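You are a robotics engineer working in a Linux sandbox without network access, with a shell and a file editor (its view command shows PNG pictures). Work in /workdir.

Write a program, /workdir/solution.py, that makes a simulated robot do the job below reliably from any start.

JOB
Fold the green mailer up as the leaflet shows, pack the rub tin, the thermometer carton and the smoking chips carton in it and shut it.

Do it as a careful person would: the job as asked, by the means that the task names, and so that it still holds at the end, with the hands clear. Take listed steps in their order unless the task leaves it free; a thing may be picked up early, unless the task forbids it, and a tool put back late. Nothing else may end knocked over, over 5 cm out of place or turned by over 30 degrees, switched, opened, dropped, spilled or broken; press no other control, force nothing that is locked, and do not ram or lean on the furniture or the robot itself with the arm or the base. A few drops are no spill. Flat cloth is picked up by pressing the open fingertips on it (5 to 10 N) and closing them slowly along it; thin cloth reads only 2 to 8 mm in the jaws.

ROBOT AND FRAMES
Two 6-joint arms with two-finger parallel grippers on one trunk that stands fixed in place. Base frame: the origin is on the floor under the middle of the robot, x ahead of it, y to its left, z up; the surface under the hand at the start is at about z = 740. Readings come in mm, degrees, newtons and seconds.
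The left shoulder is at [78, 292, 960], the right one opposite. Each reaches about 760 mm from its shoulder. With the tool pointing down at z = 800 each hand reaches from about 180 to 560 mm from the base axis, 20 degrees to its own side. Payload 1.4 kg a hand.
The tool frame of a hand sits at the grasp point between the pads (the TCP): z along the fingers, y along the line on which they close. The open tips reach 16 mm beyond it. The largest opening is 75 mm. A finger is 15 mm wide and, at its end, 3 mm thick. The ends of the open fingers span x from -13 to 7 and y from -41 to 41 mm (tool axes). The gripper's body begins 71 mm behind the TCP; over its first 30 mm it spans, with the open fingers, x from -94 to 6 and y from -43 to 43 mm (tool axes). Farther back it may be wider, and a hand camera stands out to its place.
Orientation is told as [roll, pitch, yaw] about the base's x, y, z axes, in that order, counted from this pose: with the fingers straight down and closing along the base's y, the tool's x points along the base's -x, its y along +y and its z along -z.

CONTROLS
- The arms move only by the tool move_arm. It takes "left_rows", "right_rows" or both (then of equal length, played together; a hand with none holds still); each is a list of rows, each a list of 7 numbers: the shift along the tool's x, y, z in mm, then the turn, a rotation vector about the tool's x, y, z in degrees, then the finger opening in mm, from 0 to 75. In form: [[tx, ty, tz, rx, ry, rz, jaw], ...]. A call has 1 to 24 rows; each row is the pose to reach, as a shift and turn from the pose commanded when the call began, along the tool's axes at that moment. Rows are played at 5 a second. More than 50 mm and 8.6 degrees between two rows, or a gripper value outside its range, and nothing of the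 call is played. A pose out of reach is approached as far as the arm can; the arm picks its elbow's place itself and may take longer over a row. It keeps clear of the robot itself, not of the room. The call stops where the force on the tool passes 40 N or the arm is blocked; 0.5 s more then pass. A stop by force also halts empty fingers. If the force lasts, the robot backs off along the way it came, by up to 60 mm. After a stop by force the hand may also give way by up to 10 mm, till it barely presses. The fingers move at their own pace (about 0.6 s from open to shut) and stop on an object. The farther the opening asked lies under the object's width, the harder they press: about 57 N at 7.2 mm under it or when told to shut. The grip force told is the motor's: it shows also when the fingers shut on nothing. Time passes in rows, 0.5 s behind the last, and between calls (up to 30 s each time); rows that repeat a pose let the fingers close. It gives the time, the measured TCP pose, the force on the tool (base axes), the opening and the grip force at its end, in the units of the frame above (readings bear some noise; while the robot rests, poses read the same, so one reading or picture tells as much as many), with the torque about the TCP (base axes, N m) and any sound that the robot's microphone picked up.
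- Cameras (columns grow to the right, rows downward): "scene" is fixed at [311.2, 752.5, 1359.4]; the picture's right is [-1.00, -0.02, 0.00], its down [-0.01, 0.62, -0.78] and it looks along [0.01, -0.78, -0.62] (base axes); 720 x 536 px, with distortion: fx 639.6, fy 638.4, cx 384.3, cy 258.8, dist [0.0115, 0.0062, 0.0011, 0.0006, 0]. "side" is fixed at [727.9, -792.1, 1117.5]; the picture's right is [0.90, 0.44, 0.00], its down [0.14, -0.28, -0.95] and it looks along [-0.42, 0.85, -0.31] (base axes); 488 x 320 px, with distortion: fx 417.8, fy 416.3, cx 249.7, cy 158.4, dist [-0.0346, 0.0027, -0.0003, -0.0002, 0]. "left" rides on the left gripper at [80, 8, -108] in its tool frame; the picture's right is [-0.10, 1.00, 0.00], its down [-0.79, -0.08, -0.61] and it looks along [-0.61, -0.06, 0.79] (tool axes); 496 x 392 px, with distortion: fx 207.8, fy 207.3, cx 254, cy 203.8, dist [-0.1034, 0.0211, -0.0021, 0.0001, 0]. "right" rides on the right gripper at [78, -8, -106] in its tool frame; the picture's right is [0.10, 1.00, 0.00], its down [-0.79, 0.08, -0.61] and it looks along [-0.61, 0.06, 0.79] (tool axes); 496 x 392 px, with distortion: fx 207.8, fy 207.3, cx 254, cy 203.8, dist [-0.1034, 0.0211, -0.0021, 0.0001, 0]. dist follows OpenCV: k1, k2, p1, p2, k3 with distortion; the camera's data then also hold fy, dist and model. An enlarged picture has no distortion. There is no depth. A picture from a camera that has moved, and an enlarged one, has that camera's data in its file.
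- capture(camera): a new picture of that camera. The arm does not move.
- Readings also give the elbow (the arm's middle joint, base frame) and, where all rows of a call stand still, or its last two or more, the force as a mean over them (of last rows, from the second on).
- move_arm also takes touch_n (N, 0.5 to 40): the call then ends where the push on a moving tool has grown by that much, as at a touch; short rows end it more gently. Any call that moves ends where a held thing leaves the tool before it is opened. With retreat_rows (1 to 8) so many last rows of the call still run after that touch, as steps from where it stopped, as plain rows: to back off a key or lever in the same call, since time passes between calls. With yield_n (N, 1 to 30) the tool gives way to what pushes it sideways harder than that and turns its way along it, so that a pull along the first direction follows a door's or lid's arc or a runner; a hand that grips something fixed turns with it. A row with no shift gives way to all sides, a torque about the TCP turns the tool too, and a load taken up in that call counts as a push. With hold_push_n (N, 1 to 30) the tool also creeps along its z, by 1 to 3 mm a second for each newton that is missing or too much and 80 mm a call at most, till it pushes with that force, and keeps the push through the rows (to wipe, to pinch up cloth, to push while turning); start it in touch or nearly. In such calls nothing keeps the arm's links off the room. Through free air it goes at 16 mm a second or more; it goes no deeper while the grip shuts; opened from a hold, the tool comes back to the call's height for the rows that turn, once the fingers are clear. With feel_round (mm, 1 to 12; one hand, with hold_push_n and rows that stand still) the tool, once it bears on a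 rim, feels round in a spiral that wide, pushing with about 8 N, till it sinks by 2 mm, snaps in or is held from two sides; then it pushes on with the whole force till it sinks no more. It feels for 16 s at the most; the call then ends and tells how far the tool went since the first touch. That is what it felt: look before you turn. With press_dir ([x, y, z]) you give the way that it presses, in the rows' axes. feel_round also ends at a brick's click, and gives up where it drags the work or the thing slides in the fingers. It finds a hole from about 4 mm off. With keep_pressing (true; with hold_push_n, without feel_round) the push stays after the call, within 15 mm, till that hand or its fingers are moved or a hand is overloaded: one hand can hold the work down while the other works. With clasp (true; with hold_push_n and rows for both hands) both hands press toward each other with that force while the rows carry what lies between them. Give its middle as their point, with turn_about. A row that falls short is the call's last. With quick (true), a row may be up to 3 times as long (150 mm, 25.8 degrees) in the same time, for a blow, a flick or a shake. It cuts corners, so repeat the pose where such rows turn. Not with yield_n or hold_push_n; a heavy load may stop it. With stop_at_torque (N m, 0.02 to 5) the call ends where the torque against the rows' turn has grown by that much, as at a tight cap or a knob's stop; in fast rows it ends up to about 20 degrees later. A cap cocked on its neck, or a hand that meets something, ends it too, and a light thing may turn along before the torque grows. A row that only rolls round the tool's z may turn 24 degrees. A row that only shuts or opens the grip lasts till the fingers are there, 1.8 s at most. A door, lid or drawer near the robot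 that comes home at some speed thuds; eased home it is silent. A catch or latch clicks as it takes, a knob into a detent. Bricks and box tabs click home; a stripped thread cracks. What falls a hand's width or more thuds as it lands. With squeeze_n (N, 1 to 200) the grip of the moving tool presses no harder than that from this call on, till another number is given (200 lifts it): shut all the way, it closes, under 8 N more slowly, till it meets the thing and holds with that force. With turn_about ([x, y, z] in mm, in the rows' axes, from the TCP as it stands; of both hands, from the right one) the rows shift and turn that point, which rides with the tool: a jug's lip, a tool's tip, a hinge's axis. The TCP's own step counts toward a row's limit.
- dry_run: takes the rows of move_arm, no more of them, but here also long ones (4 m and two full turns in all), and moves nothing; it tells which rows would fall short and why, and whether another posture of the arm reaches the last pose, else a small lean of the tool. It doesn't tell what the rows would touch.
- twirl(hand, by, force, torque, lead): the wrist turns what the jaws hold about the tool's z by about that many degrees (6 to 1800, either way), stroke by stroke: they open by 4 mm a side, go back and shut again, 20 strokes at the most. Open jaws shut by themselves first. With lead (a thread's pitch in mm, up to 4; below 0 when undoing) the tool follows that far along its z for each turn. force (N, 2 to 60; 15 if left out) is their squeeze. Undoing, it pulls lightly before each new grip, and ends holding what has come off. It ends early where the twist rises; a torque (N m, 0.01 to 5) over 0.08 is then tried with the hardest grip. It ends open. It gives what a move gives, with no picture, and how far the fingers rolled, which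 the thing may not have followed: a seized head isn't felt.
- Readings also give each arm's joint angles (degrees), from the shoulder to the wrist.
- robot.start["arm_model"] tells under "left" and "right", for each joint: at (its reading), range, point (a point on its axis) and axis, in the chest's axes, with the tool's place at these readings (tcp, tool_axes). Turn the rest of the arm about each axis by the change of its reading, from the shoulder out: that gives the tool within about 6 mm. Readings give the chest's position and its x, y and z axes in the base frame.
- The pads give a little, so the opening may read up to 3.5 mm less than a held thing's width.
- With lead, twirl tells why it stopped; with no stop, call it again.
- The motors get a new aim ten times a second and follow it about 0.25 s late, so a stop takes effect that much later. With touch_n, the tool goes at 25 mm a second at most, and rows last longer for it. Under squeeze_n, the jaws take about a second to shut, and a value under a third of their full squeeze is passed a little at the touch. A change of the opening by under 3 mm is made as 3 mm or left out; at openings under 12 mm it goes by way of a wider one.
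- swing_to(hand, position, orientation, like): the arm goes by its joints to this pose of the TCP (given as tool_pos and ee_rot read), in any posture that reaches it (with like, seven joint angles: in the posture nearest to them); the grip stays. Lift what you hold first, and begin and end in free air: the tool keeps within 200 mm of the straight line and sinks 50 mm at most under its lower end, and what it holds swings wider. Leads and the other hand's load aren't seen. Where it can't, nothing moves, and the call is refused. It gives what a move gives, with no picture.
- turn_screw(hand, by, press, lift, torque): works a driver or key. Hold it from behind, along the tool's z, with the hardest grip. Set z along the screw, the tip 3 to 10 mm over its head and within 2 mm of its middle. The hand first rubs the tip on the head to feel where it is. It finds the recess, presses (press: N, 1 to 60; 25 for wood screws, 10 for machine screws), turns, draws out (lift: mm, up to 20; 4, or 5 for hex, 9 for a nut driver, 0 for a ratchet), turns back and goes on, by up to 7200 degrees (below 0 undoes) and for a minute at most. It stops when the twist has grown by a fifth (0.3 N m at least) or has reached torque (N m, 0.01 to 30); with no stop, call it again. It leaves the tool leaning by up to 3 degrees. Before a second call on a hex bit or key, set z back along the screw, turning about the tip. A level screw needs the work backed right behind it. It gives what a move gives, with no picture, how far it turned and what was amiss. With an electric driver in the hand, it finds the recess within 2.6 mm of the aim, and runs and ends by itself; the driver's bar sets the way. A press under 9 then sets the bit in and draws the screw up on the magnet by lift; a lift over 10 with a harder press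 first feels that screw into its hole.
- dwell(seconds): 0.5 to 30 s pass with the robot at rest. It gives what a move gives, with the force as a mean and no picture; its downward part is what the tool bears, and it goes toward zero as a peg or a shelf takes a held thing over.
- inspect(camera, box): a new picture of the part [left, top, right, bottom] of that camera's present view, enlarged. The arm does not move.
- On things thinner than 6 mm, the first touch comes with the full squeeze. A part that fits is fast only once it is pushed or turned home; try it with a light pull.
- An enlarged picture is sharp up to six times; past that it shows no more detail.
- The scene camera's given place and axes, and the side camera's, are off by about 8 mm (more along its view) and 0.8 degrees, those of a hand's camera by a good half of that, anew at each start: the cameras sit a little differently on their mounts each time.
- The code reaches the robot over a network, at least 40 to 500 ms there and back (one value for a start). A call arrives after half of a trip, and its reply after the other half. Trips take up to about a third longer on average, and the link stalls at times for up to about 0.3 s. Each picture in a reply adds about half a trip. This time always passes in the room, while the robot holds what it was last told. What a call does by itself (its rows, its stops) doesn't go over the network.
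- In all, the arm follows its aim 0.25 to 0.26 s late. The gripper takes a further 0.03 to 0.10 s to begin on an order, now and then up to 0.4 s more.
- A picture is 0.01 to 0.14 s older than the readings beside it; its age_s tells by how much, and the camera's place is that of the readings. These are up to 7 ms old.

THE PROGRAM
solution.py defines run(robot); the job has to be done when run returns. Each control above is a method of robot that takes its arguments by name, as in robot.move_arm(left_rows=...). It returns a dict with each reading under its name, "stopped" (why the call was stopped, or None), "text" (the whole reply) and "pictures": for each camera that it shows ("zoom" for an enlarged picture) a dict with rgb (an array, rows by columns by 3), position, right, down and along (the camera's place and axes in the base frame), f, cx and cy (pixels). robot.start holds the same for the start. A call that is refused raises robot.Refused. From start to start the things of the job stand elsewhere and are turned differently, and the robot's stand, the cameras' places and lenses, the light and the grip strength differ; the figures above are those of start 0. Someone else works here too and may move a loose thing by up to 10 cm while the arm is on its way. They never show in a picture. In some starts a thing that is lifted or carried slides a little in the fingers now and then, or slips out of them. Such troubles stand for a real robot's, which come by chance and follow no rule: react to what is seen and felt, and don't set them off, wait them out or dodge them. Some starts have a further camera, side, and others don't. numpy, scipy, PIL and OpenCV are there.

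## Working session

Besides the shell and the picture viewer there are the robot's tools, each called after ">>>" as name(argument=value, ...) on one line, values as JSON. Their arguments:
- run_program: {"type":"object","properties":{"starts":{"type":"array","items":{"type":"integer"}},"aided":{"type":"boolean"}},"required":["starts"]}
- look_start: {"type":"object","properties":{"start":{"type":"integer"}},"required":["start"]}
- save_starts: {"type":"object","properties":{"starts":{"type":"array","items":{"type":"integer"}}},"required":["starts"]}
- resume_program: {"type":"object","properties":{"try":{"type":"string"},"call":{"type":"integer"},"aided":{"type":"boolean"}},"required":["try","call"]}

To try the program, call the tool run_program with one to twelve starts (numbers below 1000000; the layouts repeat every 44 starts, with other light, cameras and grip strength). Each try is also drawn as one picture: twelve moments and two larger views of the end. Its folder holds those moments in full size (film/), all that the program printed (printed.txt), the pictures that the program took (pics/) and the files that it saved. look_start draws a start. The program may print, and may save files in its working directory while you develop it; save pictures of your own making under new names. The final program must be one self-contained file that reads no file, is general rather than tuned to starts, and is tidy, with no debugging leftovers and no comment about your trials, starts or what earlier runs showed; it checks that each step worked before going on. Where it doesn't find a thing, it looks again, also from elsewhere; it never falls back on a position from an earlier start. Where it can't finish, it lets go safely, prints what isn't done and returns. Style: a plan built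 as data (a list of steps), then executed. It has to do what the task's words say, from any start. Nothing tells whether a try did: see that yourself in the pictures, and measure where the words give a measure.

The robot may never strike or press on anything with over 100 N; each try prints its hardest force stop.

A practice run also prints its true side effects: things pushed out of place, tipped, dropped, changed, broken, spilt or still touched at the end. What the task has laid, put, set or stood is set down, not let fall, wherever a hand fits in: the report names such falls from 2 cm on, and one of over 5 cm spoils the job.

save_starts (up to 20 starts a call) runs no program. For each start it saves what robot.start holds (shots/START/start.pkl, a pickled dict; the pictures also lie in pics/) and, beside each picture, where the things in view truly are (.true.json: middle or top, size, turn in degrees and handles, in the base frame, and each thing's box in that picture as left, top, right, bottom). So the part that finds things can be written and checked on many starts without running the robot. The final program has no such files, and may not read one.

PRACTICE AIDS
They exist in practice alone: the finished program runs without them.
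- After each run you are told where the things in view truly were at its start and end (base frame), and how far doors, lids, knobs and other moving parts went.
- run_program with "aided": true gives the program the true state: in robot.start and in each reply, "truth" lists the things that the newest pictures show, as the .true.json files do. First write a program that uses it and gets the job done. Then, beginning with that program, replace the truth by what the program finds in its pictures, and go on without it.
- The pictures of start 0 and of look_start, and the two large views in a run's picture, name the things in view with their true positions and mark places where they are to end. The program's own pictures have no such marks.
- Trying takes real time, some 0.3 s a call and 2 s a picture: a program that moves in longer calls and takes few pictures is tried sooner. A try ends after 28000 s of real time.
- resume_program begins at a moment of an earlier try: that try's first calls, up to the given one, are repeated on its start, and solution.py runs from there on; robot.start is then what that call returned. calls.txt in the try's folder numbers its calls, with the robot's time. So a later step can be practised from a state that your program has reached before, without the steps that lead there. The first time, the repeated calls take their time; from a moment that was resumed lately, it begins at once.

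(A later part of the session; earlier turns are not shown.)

```bash
cd /workdir && cat p/a_geom.py p/b_model.py p/d_rig.py
```

```text
"""Folds a flat green mailer into a box, packs three small things in it and shuts it.

Lengths are in mm, angles in degrees and forces in N. Most poses are given in the box's frame: its
origin lies on the table under the middle of the box's bottom, X runs along the front wall to the
right and Y from the front wall to the lid. Motions are written for the right hand and mirrored
for the left one.
"""
import re
from contextlib import suppress
from dataclasses import dataclass, field, replace
from itertools import product
from typing import Callable, Optional

import cv2
import numpy as np
from scipy import ndimage
from scipy.optimize import least_squares
from scipy.spatial import cKDTree
from scipy.spatial.transform import Rotation

TABLE = 740.0
HANDS = {"left": 1, "right": -1}
OTHER = {"left": "right", "right": "left"}


class Trouble(Exception):
    """A step did not go as it should."""


# ---------------------------------------------------------------- geometry

DOWN = np.diag([-1.0, 1.0, -1.0])
AXES = dict(zip("xyz", np.eye(3)))


def cs(angle):
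    return np.cos(np.radians(angle)), np.sin(np.radians(angle))


def rot(axis, angle):
    x, y, z = AXES[axis] if isinstance(axis, str) else axis
    cross = np.array([[0, -z, y], [z, 0, -x], [-y, x, 0]])
    c, s = cs(angle)
    return np.eye(3) + s * cross + (1 - c) * cross @ cross


def rotvec(R):
    return np.degrees(Rotation.from_matrix(R).as_rotvec())


def pose(position, R):
    T = np.eye(4)
    T[:3, :3], T[:3, 3] = R, position
    return T


def twist(x):
    return pose(x[:3], Rotation.from_rotvec(np.radians(x[3:6])).as_matrix())


def inv(T):
    return pose(-T[:3, 3] @ T[:3, :3], T[:3, :3].T)


def apply(T, points):
    return np.asarray(points, float) @ T[:3, :3].T + T[:3, 3]


def shifted(T, by):
    return pose(T[:3, 3] + by, T[:3, :3])


def turned(R, about):
    """The turn R about a point."""
    return pose(about - R @ about, R)


def between(A, B, t):
    turn = twist(np.r_[0, 0, 0, t * rotvec(A[:3, :3].T @ B[:3, :3])])
    return pose(A[:3, 3] * (1 - t) + B[:3, 3] * t, A[:3, :3] @ turn[:3, :3])


def apart(A, B):
    """Distance and angle between two poses."""
    return np.linalg.norm(A[:3, 3] - B[:3, 3]), np.linalg.norm(rotvec(A[:3, :3].T @ B[:3, :3]))


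def on_table(x, y, yaw):
    return pose([x, y, TABLE], rot("z", yaw))


def yaw_of(T):
    return np.degrees(np.arctan2(T[1, 0], T[0, 0]))


def wrapped(angle, period=360):
    return (angle + period / 2) % period - period / 2


def keyed(t, keys):
    """The columns of a table of key values, read at t in its first column."""
    keys = np.array(keys, float)
    return [np.interp(t, keys[:, 0], column) for column in keys.T[1:]]


# ---------------------------------------------------------------- the arms

LIMITS = np.array([[-148, 173], [-88, 118], [2, 175], [-88, 88], [2, 178], [-118, 118]], float)
STRAIGHT = np.array([0, 0, 90, 90, 90, 0.0])
STIFFNESS = np.array([75, 75, 75, 12, 10, 9.0])  # N m per radian
USUAL_SAG = np.array([0, -2, 1, -2, 0, 0.0])  # true joint angles less their readings


def chain(hand, q):
    """The tool's pose at the joint angles q, and a point and the axis of each joint."""
    s = HANDS[hand]
    points = np.array([[60, 300 * s, 919], [80, 300 * s, 960], [80, 300 * s, 1224],
                       [325, 300 * s, 1284], [325, 300 * s, 1210], [325, 300 * s, 1210]], float)
    axes = np.array([[0, 0, -s], [0, 1, 0], [0, 1, 0], [0, 1, 0], [s, 0, 0], [0, 0, s]], float)
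    T, joints = np.eye(4), []
    for point, axis, angle in zip(points, axes, q - STRAIGHT):
        joints.append((apply(T, point), T[:3, :3] @ axis))
        T = T @ turned(rot(axis, angle), point)
    return T @ pose([281, 300 * s, 1043.7], DOWN), joints


def forward(hand, q):
    return chain(hand, q)[0]


def inverse(hand, T):
    """The joint angles for a pose of the tool, or None if it is too far away."""
    s = HANDS[hand]
    wrist = apply(T, [-44, 0, -166.3]) - [60, 300 * s, 960]
    heading = np.degrees(np.arctan2(wrist[1], wrist[0]))
    out, across, up = T[:3, 2] @ rot("z", heading)
    pitch = np.degrees(np.arctan2(up, out))
    target = np.array([np.hypot(*wrist[:2]) - 20, wrist[2]]) - 74 * np.array(cs(pitch))
    upper, lower, span = 264, np.hypot(245, 60), np.linalg.norm(target)
    cosine = (upper ** 2 + span ** 2 - lower ** 2) / (2 * upper * span)
    if abs(cosine) > 1:
        return None
    first = np.degrees(np.arctan2(target[1], target[0]) + np.arccos(cosine))
    rest = target - upper * np.array(cs(first))
    second = np.degrees(np.arctan2(rest[1], rest[0]) - np.arctan2(60, 245))
    q = np.array([-s * heading, 90 - first, first - second, wrapped(second - pitch),
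                  90 + s * np.degrees(np.arcsin(across)), 0.0])
    q[5] = -s * yaw_of(inv(forward(hand, q)) @ T)
    return q


def joint_room(q):
    """How far the joint nearest to its limit is from it."""
    return -99.0 if q is None else min((q - LIMITS[:, 0]).min(), (LIMITS[:, 1] - q).min())


def read_pose(reply, hand):
    roll, pitch, yaw = reply[hand + "_ee_rot"]
    return pose(reply[hand + "_tool_pos"], rot("z", yaw) @ rot("y", pitch) @ rot("x", roll) @ DOWN)


def read_joints(reply, hand):
    return np.array(reply[hand + "_joint angles"], float)[[0, 1, 3, 4, 5, 6]]


# ---------------------------------------------------------------- the mailer and the things

def mirrored_outline(points):
    return [(-x, y) for x, y in points[::-1]]


def both_halves(points):
    return points + mirrored_outline(points)


@dataclass
class Panel:
    parent: Optional[str]
    hinge: tuple  # a point on the crease, in the flat blank
    outward: tuple  # the way from the crease into the panel
    outline: list


def make_panels():
    tuck = [(77.7, 222.2), (77.2, 268.4), (75.7, 276), (71.4, 282.7), (65, 287), (57.3, 288.6)]
    panels = {
        "bottom": Panel(None, (), (), both_halves([(93.2, -51.5), (93.2, 51.5)])),
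        "front": Panel("bottom", (0, -51.5), (0, -1), both_halves([(90, -123), (90, -51.5)])),
        "back": Panel("bottom", (0, 51.5), (0, 1), both_halves([(90, 51.5), (90, 122.5)])),
        "lid": Panel("back", (0, 122.5), (0, 1), both_halves([(82, 122.5), (82, 222.2)])),
        "tuck": Panel("lid", (0, 222.2), (0, 1), both_halves(tuck)),
    }
    ear = [(90, 55.1), (133.8, 55.1), (137.5, 59), (137.5, 105.5), (112.6, 119.6), (90, 121.3)]
    wing = [(82, 125.2), (96.7, 128.4), (110.4, 134.8), (127.8, 148.7), (144.2, 168.8),
            (144.2, 194.8), (82, 217.3)]
    for side, s in (("right", 1), ("left", -1)):
        for name, parent, outline in (
                ("front_ear", "front", [(x, -y) for x, y in ear[::-1]]),
                ("back_ear", "back", ear),
                ("wing", "lid", wing),
                ("outer", "bottom", [(93.2, -53), (164.3, -53), (164.3, 53), (93.2, 53)]),
                ("ridge", side + "_outer", [(164.3, -49.2), (171.2, -49), (171.2, 49), (164.3, 49.2)]),
                ("inner", side + "_ridge", [(171.2, -49), (240.5, -45.9), (240.5, 45.9), (171.2, 49)])):
            panels[f"{side}_{name}"] = Panel(parent, (s * outline[0][0], 0), (s, 0),
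                                             outline if s > 0 else mirrored_outline(outline))
    return panels


PANELS = make_panels()
BLANK = np.array(both_halves([
    (0.1, -112.6), (4, -113.4), (7.4, -115.6), (9.7, -119), (10.5, -123), (91, -123), (91, -121.3),
    (112.6, -119.6), (137.5, -105.5), (137.5, -59), (133.8, -55.1), (133.8, -53), (165.4, -53),
    (165.4, -49.2), (240.5, -45.9), (240.5, 45.9), (165.4, 49.2), (165.4, 53), (133.8, 53),
    (133.8, 55.1), (137.5, 59), (137.5, 105.5), (112.6, 119.6), (91, 121.3), (91, 123.7),
    (82.8, 123.7), (82.8, 125.4), (96.7, 128.4), (110.4, 134.8), (127.8, 148.7), (144.2, 168.8),
    (144.2, 194.8), (83, 217), (83, 223.7), (77.8, 223.7), (77.2, 268.4), (75.7, 276),
    (71.4, 282.7), (65, 287), (57.3, 288.6)]))
BLANK_RIM = np.c_[BLANK, np.zeros(len(BLANK))]
BLANK_MIDDLE = np.array([0, 48.0, 0])  # of the smallest circle round the blank


def frames(angles):
    """For each panel, the motion that takes it from the flat blank to its folded place."""
    out = {}
    for name, panel in PANELS.items():
        if panel.parent is None:
            out[name] = np.eye(4)
        else:
            fold = rot((panel.outward[1], -panel.outward[0], 0), angles.get(name, 0))
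            out[name] = out[panel.parent] @ turned(fold, np.r_[panel.hinge, 1.5])
    return out


def on_panel(angles, name, x, y, z=0.0):
    """Where a point of the flat blank is at these angles, and its panel's inward normal."""
    F = frames(angles)[name]
    return apply(F, [x, y, z]), F[:3, 2]


def along_outline(outline, step):
    """Evenly spread points of an outline, with their outward normals."""
    points, normals = [], []
    for a, b in zip(outline, np.roll(outline, -1, 0)):
        length = np.linalg.norm(b - a)
        count = max(1, round(length / step))
        points += [a + (b - a) * (i + 0.5) / count for i in range(count)]
        normals += [np.array([b[1] - a[1], a[0] - b[0]]) / length] * count
    return np.array(points), np.array(normals)


@dataclass
class Thing:
    size: tuple
    hue: float
    hue_spread: float

    def corners(self):
        """Of the thing in its own frame, which lies under its middle with x along it."""
        length, width, height = self.size
        return np.array([[x * length / 2, y * width / 2, z * height]
                         for z in (0, 1) for x, y in ((-1, -1), (1, -1), (1, 1), (-1, 1))])


# In the order of packing: the narrowest goes lowest, where the fingers have least room.
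THINGS = {
    "thermometer carton": Thing((125, 42, 16), hue=215, hue_spread=22),
    "smoking chips carton": Thing((105, 54, 16), hue=45, hue_spread=12),
    "rub tin": Thing((95, 56, 16), hue=2, hue_spread=13),
}


# ---------------------------------------------------------------- moving and looking

TIP = np.array([0.5, 0, 16.0])  # middle of the shut fingers' end, in the tool's frame
HEEL = np.array([6.5, 0, 16.0])  # its corner on the camera's side
UP = np.array([0, 0, 1.0])


@dataclass
class Way:
    """A pose of the tool in the box's frame, with the force that it is to give at its point `at`."""
    T: np.ndarray
    force: np.ndarray = field(default_factory=lambda: np.zeros(3))
    at: np.ndarray = field(default_factory=TIP.copy)
    jaw: Optional[float] = None

    def moved(self, *by):
        return replace(self, T=shifted(self.T, by))

    def pressing(self, newtons):
        return replace(self, force=-newtons * UP)

    def opened(self, jaw):
        return replace(self, jaw=jaw)


def placed(point, R, at=TIP):
    """The tool with these axes and its point `at` on the given point."""
    return Way(pose(np.asarray(point, float) - R @ at, R), at=at)


def aimed(heading, tilt, spin):
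    """Tool axes: the fingers, spun about the vertical, tilt from straight down toward heading."""
    c, s = cs(heading)
    return rot((s, -c, 0), tilt) @ rot("z", spin) @ DOWN


def leaning(to_x, to_y, spin):
    """Tool axes: the fingers, spun about the vertical, lean toward +X and then toward +Y."""
    return rot("x", to_y) @ rot("y", -to_x) @ rot("z", spin) @ DOWN


def for_hand(hand, ways):
    """Ways written for the right hand, as this hand takes them."""
    if isinstance(ways, list):
        return [for_hand(hand, way) for way in ways]
    if hand == "right":
        return ways
    box, tool = np.diag([-1.0, 1, 1]), np.diag([1.0, -1, 1])
    return Way(pose(box @ ways.T[:3, 3], box @ ways.T[:3, :3] @ tool), box @ ways.force, tool @ ways.at, ways.jaw)


def poses_between(hand, start, end, step, turn):
    """The tool's poses on its way from start to end, no more than step and turn apart."""
    distance, angle = apart(start, end)
    first, q = inverse(hand, start), inverse(hand, end)
    change = np.zeros(6) if first is None or q is None else q - first
    long_way = abs(change[5]) > 110  # then the shortest turn may lead through the wrist's stop
    count = int(max(distance / step, (np.abs(change).sum() if long_way else angle) / turn,
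                    np.abs(change).max() / 10)) + 1
    poses = [(t, between(start, end, t)) for t in np.linspace(0, 1, count + 1)[1:]]
    return [pose(T[:3, 3], forward(hand, q - (1 - t) * change)[:3, :3]) if long_way else T for t, T in poses]


class Rig:
    """The robot, with what is known about its errors, the mailer and the things."""

    def __init__(self, robot):
        self.robot, self.reply = robot, robot.start
        pictures = robot.start["pictures"]
        self.sag = {hand: USUAL_SAG for hand in HANDS}
        self.mount = {hand: inv(read_pose(self.reply, hand)) @ told_pose(pictures[hand]) for hand in HANDS}
        self.drift = {hand: np.zeros(3) for hand in HANDS}
        self.fixed = {name: told_pose(p) for name, p in pictures.items() if name not in HANDS}
        self.fixed_slack = {name: (12, 1) for name in self.fixed}
        self.command = {hand: read_pose(self.reply, hand) for hand in HANDS}
        self.jaw = {hand: 75.0 for hand in HANDS}
        self.goal = {}
        self.box = on_table(400, 0, -90)
        self.angles = {}
        self.things = {}  # name: pose in the base frame
        self.packed = []
        self.begun = None  # the thing on its way into the box
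        self.held = None  # the name of the thing in the fingers, and the grasp on it
        self.free_from = None  # the x from which on the table bears a thing
        self.free_to = None  # the x up to which the table is clear of the leaflet
        self.clicks = 0
        self.clicks_before = {}  # side: the clicks that had been heard when work on it began

    def take(self, reply):
        self.reply = {**self.reply, **reply}
        self.clicks += "click" in reply["text"]

    def tool(self, hand):
        """The tool's true pose in the base frame, as well as it is known."""
        return shifted(forward(hand, read_joints(self.reply, hand) + self.sag[hand]), self.drift[hand])

    def now(self, hand):
        return Way(inv(self.box) @ self.tool(hand))

    def width(self, hand):
        return self.reply[hand + "_width"]

    def from_base(self, way):
        return replace(way, T=inv(self.box) @ way.T, force=way.force @ self.box[:3, :3])

    def joints_for(self, hand, way):
        """The joint command for a way. The joints are soft, so a force is asked for by overshooting."""
        T = shifted(self.box @ way.T, -self.drift[hand])
        q = inverse(hand, T)
        if q is None:
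            return None
        point, force = apply(T, way.at), self.box[:3, :3] @ way.force
        torques = [np.cross(axis, point - origin) @ force / 1000 for origin, axis in chain(hand, q)[1]]
        return q + np.degrees(torques / STIFFNESS) - self.sag[hand]

    def nearest_joints(self, hand, way):
        """The joint command for a way, with the tool tilted a little about its point where the arm needs that."""
        point = apply(way.T, way.at)
        for angle in range(0, 17, 2):
            tilts = [rot((*cs(heading), 0), angle) for heading in range(0, 360 if angle else 1, 45)]
            q = max((self.joints_for(hand, replace(way, T=turned(R, point) @ way.T)) for R in tilts), key=joint_room)
            if joint_room(q) >= 1:
                #D if angle: log("  tilted", hand, angle, ints(point))
                return q
        raise Trouble(f"the {hand} arm does not reach {np.round(apply(self.box, point))}")

    def rows_for(self, hand, ways, step, turn, jaw):
        start, opening, rows = self.command[hand], self.jaw[hand] if jaw is None else jaw, []
        for way in ways:
            end, last_opening = forward(hand, self.nearest_joints(hand, way)), opening if way.jaw is None else way.jaw
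            poses = poses_between(hand, start, end, step, turn)
            rows += zip(poses, np.linspace(opening, last_opening, len(poses) + 1)[1:])
            start, opening = end, last_opening
        self.goal[hand] = ways[-1]
        return rows

    def move(self, left=None, right=None, step=35, turn=7.5, jaw=None, hold=0, carrying=False, **options):
        """Takes the hands through their ways, and holds the last one for some rows."""
        paths = {hand: self.rows_for(hand, ways if isinstance(ways, list) else [ways], step, turn, jaw)
                 for hand, ways in (("left", left), ("right", right)) if ways is not None}
        length = max(map(len, paths.values())) + hold
        paths = {hand: rows + rows[-1:] * (length - len(rows)) for hand, rows in paths.items()}
        while paths:
            paths = self.play(paths, carrying, options)

    def play(self, paths, carrying, options):
        """Plays one call's worth of the paths and returns what is left of them."""
        rows = {}
        for hand, path in paths.items():
            steps = [(inv(self.command[hand]) @ T, jaw) for T, jaw in path[:24]]
            rows[hand + "_rows"] = [np.r_[T[:3, 3], rotvec(T[:3, :3]), np.clip(jaw, 0, 75)].tolist()
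                                    for T, jaw in steps]
        self.take(self.robot.move_arm(**rows, **options))
        for hand, path in paths.items():
            self.command[hand], self.jaw[hand] = path[:24][-1]
        cut = self.reply["stopped"]
        short = [line for line in self.reply["text"].split("\n") if "out of reach" in line]
        #D if cut or short: log("  STOP", (cut or short[0])[:200])
        if not cut:
            if any(float(mm) > 8 for line in short for mm in re.findall(r"short by ([\d.]+) mm", line)):
                raise Trouble(short[0])
            return {hand: path[24:] for hand, path in paths.items() if path[24:]}
        wanted, self.command = self.command, {hand: read_pose(self.reply, hand) for hand in HANDS}
        if carrying or "left the tool" not in cut:
            raise Trouble(cut)
        # Card that slides off a finger ends the call, too: both hands take up their paths again.
        length = len(next(iter(paths.values())))
        done = min(length - 1, int(cut.split("row ")[1].split()[0]))
        paths = {hand: paths.get(hand, [(wanted[hand], self.jaw[hand])] * length)[done:] for hand in HANDS}
        count = int(max(np.max(np.divide(apart(self.command[hand], path[0][0]), (15, 7)))
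                        for hand, path in paths.items())) + 1
        return {hand: [(between(self.command[hand], path[0][0], i / count), path[0][1])
                       for i in range(1, count)] + path for hand, path in paths.items()}

    def go(self, hand, ways, **options):
        self.move(**{hand: ways}, **options)

    def as_right(self, hand, ways, **options):
        self.go(hand, for_hand(hand, ways), **options)

    def both(self, ways, **options):
        self.move(left=for_hand("left", ways), right=ways, **options)

    def exactly(self, hand, way, axes=(1, 1, 1)):
        """Goes to a way in free air, and takes out what the joints' friction leaves of it."""
        extra = np.zeros(3)
        for gain in (1, 0.7, 0.7, 0):
            self.go(hand, way.moved(*extra), hold=2)
            error = (apply(self.now(hand).T, way.at) - apply(way.T, way.at)) * axes
            if np.linalg.norm(error) < 1:
                break
            extra = np.clip(extra - gain * error, [-12, -12, -5], 12)

    def settle(self, hand):
        """In free air the tool rests where it is told to; if it doesn't, the count of its command is off."""
        measured = read_pose(self.reply, hand)
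        distance, angle = apart(self.command[hand], measured)
        if distance > 9 or angle > 2.5:
            #D log("  settle", hand, round(distance, 1), round(angle, 1))
            self.command[hand] = measured

    def wait(self, seconds):
        self.take(self.robot.dwell(seconds=seconds))

    def view(self, camera, pivot=TIP):
        reply = self.robot.capture(camera=camera)
        picture = reply["pictures"][camera]
        if camera not in HANDS:
            return View(picture, self.fixed[camera], self.fixed_slack[camera], self.box[:3, 3], False)
        self.take(reply)
        T = self.tool(camera)
        return View(picture, T @ self.mount[camera], (2.5, 0.8), apply(T, pivot), True)

    def look(self, *cameras, pivot=TIP, slack=(8, 3), guesses=({},), **free):
        """Measures the mailer's place and the creases named in free, which are known to within their spread.

        The fit starts from each of the guesses (angles that differ from the expected) and keeps the best.
        """
        self.drift.update({camera: np.zeros(3) for camera in cameras if camera in HANDS})
        views = [self.view(camera, pivot) for camera in cameras]

        def best_fit(views, box, slack):
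            fits = [fit_mailer(views, box, {**self.angles, **guess}, free, slack) for guess in guesses]
            return max(fits, key=lambda fit: fit.score)

        fit = best_fit(views, self.box, slack)
        #D seen(self, cameras, views, fit, free)
        if not fit.sound:
            more = [camera for camera in (*self.fixed, *HANDS) if camera not in cameras]
            cameras, views = [*cameras, *more], views + [self.view(camera) for camera in more]
            fit = best_fit(views, self.box, slack)
            for reach, turn in ((140, 30), (280, 180)):
                found = best_fit(views, search_mailer(views, self.box, self.angles, reach, turn), (20, 6))
                fit = max(fit, found, key=lambda f: f.score)
                #D seen(self, cameras, views, fit, free)
                if fit.sound:
                    break
            else:
                raise Trouble("the mailer does not look as expected")
        self.box, self.angles = fit.box, fit.angles
        for camera, view, move in zip(cameras, views, fit.camera_moves):
            if camera in HANDS:
                self.drift[camera] = self.drift[camera] + apply(move, view.pivot) - view.pivot
        return fit


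def from_shoulder(hand, point):
    """Distance and heading from the arm's first joint to a point of the base frame."""
    x, y = point[0] - 60, point[1] - 300 * HANDS[hand]
    return np.hypot(x, y), np.degrees(np.arctan2(y, x))


def reaching(rig, hand, point, tilt=0.0, turn=0.0, spin=0.0):
    """A way to a point of the base frame, tilted away from the shoulder as far as the reach needs."""
    heading = from_shoulder(hand, point)[1]
    for more in range(0, 45, 3):
        way = rig.from_base(placed(point, aimed(heading + turn * (1 - more / 60), tilt + more, heading + spin)))
        if joint_room(rig.joints_for(hand, way)) > 6:
            break
    return way


def turn_of(box):
    """By how much the box is turned to the left from facing the robot."""
    return wrapped(yaw_of(box) + 90)


def raise_hands(rig, *hands, tilt=0):
    """High over the table's sides, from where the cameras overlook it."""
    rig.move(**{hand: rig.from_base(placed([320 + 2 * tilt, 230 * HANDS[hand], TABLE + 250], aimed(0, tilt, 0)))
                for hand in hands}, hold=4, step=45)
    for hand in hands:
        rig.settle(hand)


def park(rig, *hands):
    """Beside the box, where the hands are out of each other's way and their cameras see it; above it if it is turned."""
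    if abs(turn_of(rig.box)) > 15:
        raise_hands(rig, *hands)
        return
    way = placed([185, -40, 150], leaning(-15, 0, 160), HEEL)
    rig.move(**{hand: for_hand(hand, way) for hand in hands}, hold=4)
    for hand in hands:
        rig.settle(hand)


def lift(rig, *hands, up=70):
    """Takes the force off and rises."""
    ways = {hand: rig.goal[hand].pressing(0).opened(None) for hand in hands}
    rig.move(**{hand: way.moved(0, 0, 8) for hand, way in ways.items()}, step=12)
    rig.move(**{hand: way.moved(0, 0, up) for hand, way in ways.items()})


def press(rig, newtons, **ways):
    """Comes down on the ways from above, and presses on them."""
    rig.move(**{hand: [way.moved(0, 0, 55), way.moved(0, 0, 4)] for hand, way in ways.items()}, hold=1)
    rig.move(**{hand: way.pressing(4) for hand, way in ways.items()}, step=4)
    rig.move(**{hand: way.pressing(newtons) for hand, way in ways.items()}, step=10, hold=1)


def drag(rig, newtons, **ways):
    """Presses the fingertips on their first ways and pulls them through the others; tells where they got to.

    A fingertip that is held back digs in, so the pull is raised until it keeps up.
    """
    tips = {hand: np.array([apply(way.T, TIP) for way in path]) for hand, path in ways.items()}
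    pull, last = dict.fromkeys(ways, 0.65 * newtons), len(next(iter(ways.values()))) - 1
    press(rig, newtons, **{hand: path[0] for hand, path in ways.items()})
    index, stuck = 1, 0
    while index <= last and stuck < 6:
        steps = {hand: tips[hand][index] - tips[hand][index - 1] for hand in ways}
        heading = {hand: step / max(5, np.linalg.norm(step)) for hand, step in steps.items()}
        rig.move(**{hand: replace(path[index], force=pull[hand] * heading[hand] - newtons * UP)
                    for hand, path in ways.items()}, step=20, hold=1)
        lag = {hand: (tips[hand][index] - apply(rig.now(hand).T, TIP)) @ heading[hand] for hand in ways}
        for hand in ways:
            pull[hand] = np.clip(pull[hand] + np.clip(0.1 * lag[hand], -1.5, 1.3), 1, 2 * newtons)
        index, stuck = (index + 1, 0) if max(lag.values()) < (11 if index < last else 4) else (index, stuck + 1)
        #D if stuck > 2 or index > last: trace(rig, f"drag {index}/{last} {stuck} {ints(pull.values())}", *ways)
    ends = {hand: rig.now(hand) for hand in ways}
    rig.move(**{hand: way.pressing(3) for hand, way in ends.items()}, step=10)
    return {hand: apply(rig.box @ way.T, TIP) for hand, way in ends.items()}


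def let_go(rig):
    """Takes the hands off whatever they touch, along the fingers and upward."""
    for hand in HANDS:
        here = rig.now(hand)
        back = here.moved(*(-50 * here.T[:3, 2]))
        for ways in ([here.opened(min(75, rig.width(hand) + 14))] * 3, [back], [back.moved(0, 0, 70)]):
            with suppress(Trouble, rig.robot.Refused):
                if here.T[2, 3] < 230:
                    rig.go(hand, ways, step=15)
```

```bash
cd /workdir && cat p/e_setup.py p/g_things.py p/z_dev.py
```

```text
# ---------------------------------------------------------------- finding and calibrating

def find_blank(rig):
    """Finds the flat blank anywhere on the table."""
    for tilt in (0, 25):
        raise_hands(rig, *HANDS, tilt=tilt)
        views = [rig.view(camera) for camera in (*HANDS, "scene")]
        for view in views[:2]:
            view.slack, view.pivot = (8, 2.5), view.T[:3, 3]
        fit = fit_mailer(views, search_mailer(views, on_table(380, 0, 0), {}, 280, 180), {}, {}, (20, 6))
        #D seen(rig, "all", views, fit, {})
        if fit.sound and fit.matched > 500:
            rig.box = fit.box
            return
    raise Trouble("the flat mailer is not in view")


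def calibrate(rig):
    """Learns the arms' and the cameras' errors from pictures of the flat blank and of the fingertips."""
    middle = np.clip(apply(rig.box, BLANK_MIDDLE)[:2], [345, -90], [450, 90])
    sightings, views = [], {hand: [] for hand in HANDS}
    for ahead, aside, height, tilt, turn, spin in ((20, 130, 170, 15, 0, 0), (0, 100, 110, 30, -45, -30),
                                                   (10, 90, 100, 25, 45, 40), (-10, 120, 70, 10, 0, 0)):
        rig.move(**{hand: reaching(rig, hand, np.r_[middle + [ahead, s * aside], TABLE + height],
                                   tilt, s * turn, s * spin) for hand, s in HANDS.items()},
                 hold=3, step=45, jaw=75)
        for hand in HANDS:
            view = rig.view(hand)
            views[hand].append(view)
            camera = locate_camera(view, inv(rig.box) @ view.T)
            if camera is not None:
                sightings.append((hand, read_joints(rig.reply, hand), camera))
    if min(sum(s[0] == hand for s in sightings) for hand in HANDS) < 2:
        raise Trouble("the hand cameras see too little of the blank")
    tips = np.array([[6.3, -39.1, 16], [6.3, 39.1, 16]])
    tip_pixels = {hand: fingertip_pixels(views[hand][0].project(tips, rig.mount[hand]),
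                                         np.max([view.rgb.max(2) for view in views[hand]], 0).astype(np.float32))
                  for hand in HANDS}

    def unpack(x):
        arms = dict(zip(HANDS, x[3:].reshape(2, 12)))
        return (rig.box @ twist([x[0], x[1], 0, 0, 0, x[2]]), {h: USUAL_SAG + arms[h][:6] for h in HANDS},
                {h: rig.mount[h] @ twist(arms[h][6:]) for h in HANDS})

    def errors(x):
        box, sag, mount = unpack(x)
        out = [x[:3] / [6, 6, 0.8], x[3:] / np.tile([0.7, 1, 1.5, 2, 1.5, 2, 4, 4, 8, 0.45, 0.45, 0.45], 2)]
        out += [(views[h][0].project(tips, mount[h]) - tip_pixels[h]).ravel() / 0.4 for h in HANDS]
        for hand, q, camera in sightings:
            E = inv(forward(hand, q + sag[hand]) @ mount[hand]) @ box @ camera
            E = mount[hand] @ E @ inv(mount[hand])
            out += [E[:3, 3] / 0.9, rotvec(E[:3, :3]) / 0.3]
        return np.concatenate(out)

    fit = least_squares(errors, np.zeros(27), loss="soft_l1")
    #D log("  cal", len(sightings), fit.x, "rms", round(np.std(fit.fun), 2), round(np.abs(fit.fun).max(), 1))
    if np.median(np.abs(fit.fun)) > 1.5:
        raise Trouble("the pictures of the blank do not agree")
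    rig.box, rig.sag, rig.mount = unpack(fit.x)
    raise_hands(rig, *HANDS)
    for camera in rig.fixed:
        view = rig.view(camera)
        fit = fit_mailer([view], rig.box, {}, {}, (0.3, 0.1))
        #D seen(rig, camera, [view], fit, {})
        if fit.matched > 300:
            rig.fixed[camera], rig.fixed_slack[camera] = fit.camera_moves[0] @ view.T, (4, 0.7)


def overlook(rig, names):
    """Finds these things on the table, and returns the views taken for it."""
    views, best = [], {}
    for tilt in (0, 28, -12):
        raise_hands(rig, *HANDS, tilt=tilt)
        for view in [rig.view(camera) for camera in (*HANDS, *(rig.fixed if tilt <= 0 else ()))]:
            views.append(view)
            for name in names:
                found = find_thing(view, THINGS[name])
                if found and (name not in best or found[0] < best[name][0]):
                    best[name] = found
        if len(best) == len(names) and (tilt or rig.free_to):
            rig.things.update({name: found[1] for name, found in best.items()})
            #D seen_things(rig, names)
            return views
    raise Trouble("not found: " + ", ".join(name for name in names if name not in best))


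def survey(rig):
    """Finds the things, and the part of the table that is clear of the leaflet's stand."""
    distances = [leaflet_distance(view, rig.box) for view in overlook(rig, list(THINGS))]
    distances = [distance - 35 for distance in distances if distance is not None]
    rig.free_to = max(np.median(distances) if len(distances) > 2 else 0, apply(rig.box, BLANK_RIM)[:, 0].max() + 10)
    rig.free_from = np.clip(apply(rig.box, BLANK_RIM)[:, 0].min() + 100, 270, 360)
    #D log("  leaflet", ints(distances), rig.free_to)


# ---------------------------------------------------------------- handling the things

HAND_POINTS = np.array([[x, s * y, z] for s in (-1, 1) for x, y, z in (
    (-95, 60, -60), (-45, 60, -60), (7, 60, -60), (-95, 43, -100), (55, 15, -120), (100, 19, -108),
    (100, 19, -130), (0, 40, 16))])
HELD_POINTS = 65 * np.array([(*cs(angle), -0.1) for angle in range(0, 360, 45)])
TABLE_SIDE = 432.0  # things are set down no farther out than this, or than they lay


def patch(xs, ys):
    return np.array([(x, y, 0) for x in np.arange(xs[0], xs[1] + 1, 10.0) for y in np.arange(ys[0], ys[1] + 1, 10.0)])


BLANK_PATCH = np.array([p for p in patch((-240, 240), (-120, 290))
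                        if cv2.pointPolygonTest(BLANK.astype(np.float32), p[:2], False) >= 0]
                       + [(x, y, 0) for x, y in BLANK_POINTS[::6]])


def footprint(name, count=7):
    length, width, _ = THINGS[name].size
    return np.array([(x * length / 2, y * width / 2, 0)
                     for x in np.linspace(-1, 1, count) for y in np.linspace(-1, 1, count // 2)])


def gap_to(room, name, places):
    """How far the thing, at each of these places, is from the room (a tree of points on the table)."""
    points = footprint(name)
    return room.query(np.array([apply(place, points) for place in places]), distance_upper_bound=60)[0].min(1)


def other_things(rig, name):
    return np.vstack([apply(rig.things[other], footprint(other, 21)) if other != name and other not in rig.packed
                      else np.zeros((1, 3)) for other in THINGS])


def room_to_slide(rig):
    return np.vstack([apply(B, BLANK_PATCH) for B in sliding_path(rig, place_for(rig, FLAT_PLACE))])


def room_to_fold(rig):
    """What the blank and the low parts of the hands sweep over while the mailer is folded."""
    first, last = place_for(rig, WORK_PLACE if walls_begun(rig) else FLAT_PLACE), place_for(rig, WORK_PLACE)
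    blank = BLANK_PATCH[BLANK_PATCH[:, 1] < 60] if walls_begun(rig) else BLANK_PATCH
    room = [apply(between(first, last, t), blank) for t in np.linspace(0, 1, 6)]
    room += [apply(last, patch((-355, 355), (-15, 115)))]
    return np.vstack(room if walls_begun(rig) else room + [apply(first, patch((50, 240), (0, 310)))])


def wrist_motor(hand, q):
    """Points round the end of the motor that stands out from the wrist, away from the shoulder."""
    origin, axis = chain(hand, q)[1][4]
    out = axis * HANDS[hand]
    return np.array([origin + 105 * out + 37 * rot(out, a) @ chain(hand, q)[1][3][1] for a in range(0, 360, 90)])


def fits(rig, hand, way, margin=7):
    """Whether the arm reaches a way, with the hand clear of the robot's shelf and of the standing box."""
    q = rig.joints_for(hand, way)
    if joint_room(q) <= margin:
        return False
    points = np.vstack([apply(way.T, HAND_POINTS), apply(inv(rig.box), wrist_motor(hand, q)),
                        apply(way.T, HEEL) + HELD_POINTS * bool(rig.held)])
    ahead, _, height = apply(rig.box, points).T
    x, y, z = points.T
    at_shelf = (ahead < 175 + margin) & (height < TABLE + 138 + margin)
    at_walls = (np.abs(x) < 110 + margin) & (np.abs(y) < 65 + margin) & (z < 80)
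    at_lid = (np.abs(x) < 150 + margin) & (np.abs(y - 60) < 25 + margin) & (z < 250)
    return not (at_shelf.any() or walls_begun(rig) and (at_walls | at_lid).any())


@dataclass
class Grasp:
    """The fingers across a thing's width, tilted along it so that the hand's body rises."""
    hand: str
    tilt: float
    turned_round: bool
    off_centre: float = 0.0  # by how much the thing's middle lies beyond the fingers

    def at(self, rig, place, up=0.0):
        """The way for the thing to be at this place of the base frame, or that far above it."""
        P = place @ pose([0, 0, up], rot("z", 180 * self.turned_round))
        return rig.from_base(placed(apply(P, [-6 - self.off_centre, 0, 6.5]), P[:3, :3] @ leaning(self.tilt, 0, 0), HEEL))

    def fits(self, rig, place, heights=(0, 60)):
        return all(fits(rig, self.hand, self.at(rig, place, up)) for up in heights)


def hand_for(place):
    return "left" if place[1, 3] > 0 else "right"


def grasp_for(rig, name, place):
    """A way to grip the thing at this place, or None."""
    beside = apply(place, [[0, s * (THINGS[name].size[1] / 2 + 10), 0] for s in (-1, 1)])
    if cKDTree(other_things(rig, name)).query(beside)[0].min() < 12:
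        return None
    grasps = (Grasp(hand_for(place), tilt, turned_round) for tilt in (10, 20, 30) for turned_round in (False, True))
    return next((grasp for grasp in grasps if grasp.fits(rig, place, (0, 100))), None)


def come_over(rig, hand, ways, **options):
    """Goes to ways over the table, by a detour if the box or a joint's stop is in the straight way."""
    start, end = rig.tool(hand), rig.box @ ways[0].T
    blocked = 1000

    def cost(A, B):
        misfits = sum(not fits(rig, hand, rig.from_base(Way(T)), 2) for T in poses_between(hand, A, B, 25, 10))
        return blocked * misfits + np.dot(apart(A, B), (1, 2))

    detour = []
    if cost(start, end) > blocked:
        vias = [pose([x, y * HANDS[hand], TABLE + 160], R) for x, y, R in product(
            range(240, 570, 80), (170, 260, 350), (start[:3, :3], end[:3, :3], aimed(0, 20, 0)))]
        vias = [T for T in vias if fits(rig, hand, rig.from_base(Way(T)))]
        there, on = [cost(start, T) for T in vias], [cost(T, end) for T in vias]
        pairs = sorted(product(range(len(vias)), repeat=2),
                       key=lambda p: there[p[0]] + np.dot(apart(vias[p[0]], vias[p[1]]), (1, 2)) + on[p[1]])
        detour = next(([vias[i], vias[j]] for i, j in pairs if cost(vias[i], vias[j]) < blocked), [])
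        #D if detour: log("  detour", *[ints(T[:2, 3]) for T in detour], int(cost(start, detour[0]) // 1000), int(cost(detour[1], end) // 1000))
    rig.go(hand, [rig.from_base(Way(T)) for T in detour] + ways, **options)


def look_at_thing(rig, hand, name, floor=TABLE):
    found = find_thing(rig.view(hand), THINGS[name], floor)
    #D log("  near", name[:3], found and round(found[0], 1), found and thing_error(name, found[1]), tell())
    return found and found[1]


def sight(rig, hand, name):
    """Measures a thing's place from close by, and tells whether it was where it was thought to be."""
    before, place = rig.things[name], look_at_thing(rig, hand, name)
    if place is None:
        rig.go(hand, rig.goal[hand].moved(0, 0, 50), hold=3)
        place = look_at_thing(rig, hand, name)
    if place is None or apart(before, place)[0] > 130:
        overlook(rig, [name])
        return False
    turn = wrapped(yaw_of(place) - yaw_of(before), 180)
    rig.things[name] = on_table(*place[:2, 3], yaw_of(before) + turn)
    return apart(before, place)[0] < 12 and abs(turn) < 8


def nudges(rig, name):
    """Pairs of ways that slide a thing under a fingertip to a place where it can be gripped."""
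    start, hand = rig.things[name], hand_for(rig.things[name])
    blank = apply(rig.box, BLANK_PATCH[np.abs(BLANK_PATCH).max(1) < 110] if walls_begun(rig) else BLANK_PATCH)
    outward = from_shoulder(hand, start[:3, 3])[1]
    leans = [(outward, tilt, 0) for tilt in (0, 20, 38)] + [(180, tilt, 0) for tilt in (20, 30)]
    for room in (cKDTree(np.vstack([blank, other_things(rig, name)])), cKDTree(blank)):
        for distance, heading in product(range(55, 200, 30), range(0, 360, 20)):
            path = [shifted(start, np.r_[cs(heading), 0] * d) for d in np.linspace(0, distance, 9)]
            gaps, (x, y, _) = gap_to(room, name, path), path[-1][:3, 3]
            if (gaps.min() < min(gaps[0], 12) or x < rig.free_from or abs(y) > max(400, abs(start[1, 3]) - 20)
                    or not all(grasp_for(rig, name, place) for place in path[-2:])):
                continue
            for lean in leans:
                ways = [rig.from_base(placed(apply(place, [0, 0, THINGS[name].size[2] + 1.5]), aimed(*lean)))
                        for place in (start, path[-1])]
                if all(fits(rig, hand, way.moved(0, 0, up)) for way in ways for up in (0, 110)):
                    yield ways, path[-1]


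def nudge(rig, name):
    hand = hand_for(rig.things[name])
    ways, end = next(nudges(rig, name), (None, None))
    if ways is None:
        raise Trouble(f"no hand gets at the {name}")
    come_over(rig, hand, [ways[0].moved(0, 0, 110), ways[0].moved(0, 0, 60)], jaw=75, hold=3)
    before = rig.things[name]
    if not sight(rig, hand, name):
        return
    ways = [way.moved(*(rig.things[name][:3, 3] - before[:3, 3]) @ rig.box[:3, :3]) for way in ways]
    rig.go(hand, rig.goal[hand], jaw=0, squeeze_n=20)
    count = int(apart(ways[0].T, ways[1].T)[0] / 14) + 2
    drag(rig, 5, **{hand: [Way(between(ways[0].T, ways[1].T, t)) for t in np.linspace(0, 1, count)]})
    lift(rig, hand, up=60)
    rig.go(hand, rig.goal[hand], jaw=75, hold=3)
    rig.things[name] = end
    sight(rig, hand, name)


def check_hold(rig, hand, name):
    if abs(rig.width(hand) + 1 - THINGS[name].size[1]) > 4.5:
        raise Trouble(f"the {name} is not in the fingers")


def as_held(rig, name, grasp):
    """The grasp as the hand's camera sees it: the thing may be anywhere along its length in the fingers."""
    check_hold(rig, grasp.hand, name)
    view, place = rig.view(grasp.hand), on_table(400, 0, 0)
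    view.T = rig.box @ Grasp(grasp.hand, grasp.tilt, False).at(rig, place, 1).T @ rig.mount[grasp.hand]
    found = find_thing(view, THINGS[name])
    #D log("  held", found and ints([found[0], *(found[1] - place)[:2, 3]]), grasp.tilt, tell())
    return grasp if found is None else replace(grasp, off_centre=found[1][0, 3] - place[0, 3])


def take(rig, name):
    """Grips a thing where it lies and lifts it."""
    for _ in range(7):
        grasp = grasp_for(rig, name, rig.things[name])
        if grasp is None:
            nudge(rig, name)
            continue
        hand = grasp.hand
        come_over(rig, hand, [grasp.at(rig, rig.things[name], up) for up in (100, 50)], jaw=75, hold=3)
        if sight(rig, hand, name):
            break
    else:
        raise Trouble(f"the {name} does not keep its place")
    place, width = rig.things[name], THINGS[name].size[1]
    rig.go(hand, grasp.at(rig, place, 18), jaw=min(75, width + 20))
    rig.exactly(hand, grasp.at(rig, place, 1))
    rig.go(hand, rig.goal[hand], jaw=width - 10, squeeze_n=12, hold=6)
    #D trace(rig, "gripped", hand)
    check_hold(rig, hand, name)
    rig.held = name, grasp
    rig.go(hand, [grasp.at(rig, place, 10), grasp.at(rig, place, 40)], step=15, hold=1, carrying=True)
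    return as_held(rig, name, grasp)


def set_down(rig, hand, name, way, up):
    """Lowers a held thing onto its place, lets it go and rises."""
    rig.go(hand, way.moved(0, 0, 8), step=15, carrying=True)
    check_hold(rig, hand, name)
    rig.go(hand, way.pressing(2), step=4, hold=2, carrying=True)
    #D trace(rig, "down", hand)
    rig.go(hand, way.pressing(1), jaw=THINGS[name].size[1] + 7, hold=3)
    rig.held = None
    rig.go(hand, [way.moved(0, 0, 20), way.moved(0, 0, up)], step=20)


def put_back(rig):
    """Returns a thing that is still in the fingers to where it was taken from."""
    (name, grasp), rig.held = rig.held, None
    check_hold(rig, grasp.hand, name)
    here = rig.now(grasp.hand)
    rig.go(grasp.hand, here.moved(0, 0, max(0, 105 - here.T[2, 3])), step=15, carrying=True)
    come_over(rig, grasp.hand, [grasp.at(rig, rig.things[name], up) for up in (95, 40)], step=25, turn=6, carrying=True)
    set_down(rig, grasp.hand, name, grasp.at(rig, rig.things[name]), 60)


def place_aside(rig, name, grasp, rooms):
    """The best place on the table for a held thing: clear of the first room, and if it can be, of the others."""
    def extent(place):
        return np.abs(apply(place, footprint(name))[:, 1]).max()

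    side = max(TABLE_SIDE, extent(rig.things[name]) - 5)
    places = [on_table(x, HANDS[grasp.hand] * y, yaw) for x, y, yaw in product(
        np.arange(rig.free_from, rig.free_to - 60, 12), np.arange(side - 27, 120, -12), range(0, 180, 45))]
    places = [place for place in places if extent(place) <= side + 2]
    apart_from_things = gap_to(cKDTree(other_things(rig, name)), name, places)
    gaps = [gap_to(cKDTree(room), name, places) for room in rooms]
    off_best_reach = np.abs([from_shoulder(grasp.hand, place[:3, 3])[0] - 350 for place in places])
    merit = (100 * np.minimum(apart_from_things, 24) + 20 * np.minimum(gaps[0], 18) + 5 * np.minimum(np.min(gaps, 0), 18)
             + np.minimum(np.min(gaps, 0), 30) - off_best_reach / 20)
    for index in np.argsort(-merit):
        for place in (places[index], places[index] @ pose([0, 0, 0], rot("z", 180))):
            if grasp.fits(rig, place, (0, 100)):
                return place
    return rig.things[name]


def clear_away(rig, *rooms):
    """Sets aside the things that lie in the first of these rooms, which the next steps need."""
    rooms = [room(rig) for room in rooms]
    needed = cKDTree(rooms[0])
    for _ in range(6):
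        overlook(rig, list(THINGS))
        gaps = {name: gap_to(needed, name, [place])[0] for name, place in rig.things.items()}
        in_way = [name for name in THINGS if gaps[name] < 10]
        if not in_way:
            return
        name = min(in_way, key=lambda n: grasp_for(rig, n, rig.things[n]) is None)
        grasp = take(rig, name)
        place = place_aside(rig, name, grasp, rooms)
        come_over(rig, grasp.hand, [grasp.at(rig, place, 40)], step=25, turn=6, carrying=True)
        set_down(rig, grasp.hand, name, grasp.at(rig, place), 60)
        rig.things[name] = place
    if min(gaps.values()) < 5:
        raise Trouble("there is no room for the things beside the mailer")


def lies_in_box(rig, name, floor):
    """Looks into the box from above: whether the thing lies level in it at this height."""
    hand, axes = "left" if turn_of(rig.box) > 0 else "right", leaning(-5, 6, 180)
    beside, place = placed([170, -40, 150], axes, HEEL), None
    if rig.now(hand).T[2, 3] > 200:
        rig.as_right(hand, beside)
    for point in ([0, -20, 115], [25, -25, 150]):
        if place is None:
            rig.as_right(hand, [placed(point, axes, HEEL), placed(point, axes, HEEL).opened(75)], hold=3)
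            place = look_at_thing(rig, hand, name, TABLE + floor)
    rig.as_right(hand, beside)
    park(rig, hand)
    return place is not None and (np.abs(apply(inv(rig.box) @ place, footprint(name))[:, :2]) < [88, 52]).all()


def lay_in_box(rig, name, floor):
    """The box is turned so that the arm comes in along the lid, which its wrist would meet otherwise."""
    hand = hand_for(rig.things[name])
    centre_box(rig, 38 * HANDS[hand])
    grasp = take(rig, name)
    if grasp.hand != hand:
        raise Trouble(f"the {name} has changed sides")

    def over(x, y, z):
        R = rot("x", 6) @ rot("z", 180 * ((hand == "right") != grasp.turned_round))
        return grasp.at(rig, rig.box @ pose([-HANDS[hand] * x, y, z], R))

    rig.go(hand, rig.goal[hand].moved(0, 0, 55), step=25, carrying=True)
    come_over(rig, hand, [over(195, -35, 115), over(130, -25, 95)], step=25, turn=6, hold=3, carrying=True)
    rig.look(*HANDS, slack=(10, 3), back=2, lid=3)
    rig.go(hand, over(0, -12, 92), step=25, hold=3, carrying=True)
    grasp = as_held(rig, name, grasp)
    y = 27 - THINGS[name].size[1] / 2  # the rear finger just clears the lid
    rig.exactly(hand, over(0, y, 80), axes=(1, 1, 0))
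    correction = rig.goal[hand].T[:3, 3] - over(0, y, 80).T[:3, 3]
    set_down(rig, hand, name, over(0, y, floor + 1).moved(*correction), 85 - floor)


def pack(rig, name):
    """Lays a thing in the box, on those that are there."""
    floor = 3 + sum(THINGS[below].size[2] for below in rig.packed)
    again, rig.begun = rig.begun == name, name
    look_at_lid(rig)
    if not (again and lies_in_box(rig, name, floor)):
        if again:
            overlook(rig, [name])
        lay_in_box(rig, name, floor)
        if not lies_in_box(rig, name, floor):
            raise Trouble(f"the {name} does not lie in the box")
    rig.packed.append(name)


def face_box(rig):
    look_at_lid(rig)
    centre_box(rig)


def stand_back(rig):
    raise_hands(rig, *HANDS)




# ================= development only
import pickle, base64, re, time, traceback
np.set_printoptions(precision=1, suppress=True, linewidth=250)
LOG = open('log.txt', 'a'); TRUTH = {}; SHOWN = {}
def log(*a): print(re.sub(r'\[ +', '[', re.sub(r'(?<=\S)  +', ' ', ' '.join(map(str, a)))), file=LOG, flush=True)
SHORT = {'front': 'fw', 'back': 'bw', 'lid': 'l', 'tuck': 'tf'}
for _s in HANDS: SHORT.update({f'{_s}_{a}': _s[0] + b for a, b in dict(front_ear='fe', back_ear='be', wing='lw', outer='ow', ridge='wt', inner='iw').items()})
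class Spy:
    def __init__(s, robot): s.r = robot; s.start = robot.start; s.Refused = robot.Refused; s.t = 0; s.note(robot.start)
    def note(s, r):
        th = r.get('truth', []); th = th['things'] if isinstance(th, dict) else th; s.t = r.get('time', s.t)
        for t in th:
            if 'now' in t: TRUTH[''.join(w[0] for w in t['name'].split()[2:])] = t['now']
            else: TRUTH[t['name']] = t
        for l in r.get('text', '').split('\n'):
            if any(t in l for t in ('click', 'thud', 'sound', 'heard')): log('   >>', l[:100])
        return r
    def __getattr__(s, n): return lambda **k: s.note(getattr(s.r, n)(**k))
def tell(rig=None, every=False):
    A = {n: v for n, v in TRUTH.items() if not isinstance(v, dict)}; m = TRUTH.get('green mailer')
    if m: A = dict(x=m['centre'][0], y=m['centre'][1], yaw=m['yaw'], tilt=m['tilt'], **A)
    o = [n for n in A if abs(A[n] - (0 if every else SHOWN.get(n, 0))) > 1.5]; SHOWN.update({n: A[n] for n in o})
    for n in THINGS:
        t = TRUTH.get(n)
        if t:
            v = [*map(int, t['centre']), int(t['yaw']), int(t['tilt'])]
            if np.abs(np.subtract(v, SHOWN.get(n, 0))).max() > 2.5: SHOWN[n] = v; A[n[:3]] = v; o.append(n[:3])
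    return '{' + ' '.join(f'{n}={A[n]:.0f}' if np.ndim(A[n]) == 0 else f'{n}={",".join(map(str, A[n]))}' for n in o) + '}'
def ints(v): return ','.join(str(int(round(x))) for x in v)
def trace(rig, label, *hands):
    o = ''
    for h in hands:
        w = rig.goal[h]; p = apply(rig.now(h).T, w.at); F = np.array(rig.reply.get(h + '_mean force', rig.reply[h + '_wrist_force'])) @ rig.box[:3, :3]
        o += f" {h[0]} {ints(p)} e {ints(p - apply(w.T, w.at))} F {ints(F)} w{rig.width(h):.0f}"
    log('  ' + label + o, tell())
def seen(rig, cameras, views, fit, free):
    m = TRUTH.get('green mailer'); e = ''
    if m: e = ints([*(fit.box[:2, 3] - m['centre'][:2]), wrapped(yaw_of(fit.box) - m['yaw'])])
    A = ' '.join(f"{SHORT[n]}={fit.angles[n]:.0f}" + (f"!{TRUTH[SHORT[n]]:.0f}" if abs(TRUTH.get(SHORT[n], fit.angles[n]) - fit.angles[n]) > 3.5 else '') for n in free)
    D = ' '.join(ints(apply(D, v.pivot) - v.pivot) for D, v in zip(fit.camera_moves, views))
    log('  look', ''.join(c[0] for c in cameras) if not isinstance(cameras, str) else cameras, f"{fit.matched}/{fit.missed} e {e} d {D} {A}", tell())
def thing_error(n, P): return ints([*(P[:2, 3] - TRUTH[n]['centre'][:2]), wrapped(yaw_of(P) - TRUTH[n]['yaw'], 180)]) if n in TRUTH else ints(P[:2, 3])
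def seen_things(rig, names): log('  things', *[f"{n[:3]} {thing_error(n, rig.things[n])}" for n in names], tell())
def begin(rig, step):
    k = PLAN.index(step); st = {n: v for n, v in rig.__dict__.items() if n not in ('robot', 'reply', 'goal')}
    st['goal'] = {h: dict(w.__dict__) for h, w in rig.goal.items()}; st['step'] = k
    import os
    name = f'step{k}'
    while os.path.exists(name + '.pkl'): name += 'r'
    pickle.dump(st, open(name + '.pkl', 'wb')); log(f'## {name[4:]} {step.name} t={rig.robot.t}', tell())
STATE = None; UNTIL = 99; FIRST = None
def run(robot):
    rig = Rig.__new__(Rig); spy = Spy(robot); first = 0
    if STATE:
        st = pickle.loads(base64.b64decode(STATE)); first = st.pop('step'); first = FIRST or first; rig.__dict__.update(dict(begun=None, held=None), **st); rig.goal = {h: Way(**w) for h, w in st['goal'].items()}; rig.robot = spy; rig.reply = robot.start
    else: rig.__init__(spy)
    try:
        for step in PLAN[first:UNTIL + 1]:
            if carry_out(rig, step) is not None: log('FAILED', step.name, tell(every=True)); return
        if UNTIL + 1 < len(PLAN): begin(rig, PLAN[UNTIL + 1])
        log('END', spy.t, tell(every=True))
    except Exception: log('CRASH', traceback.format_exc()[-900:])
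```

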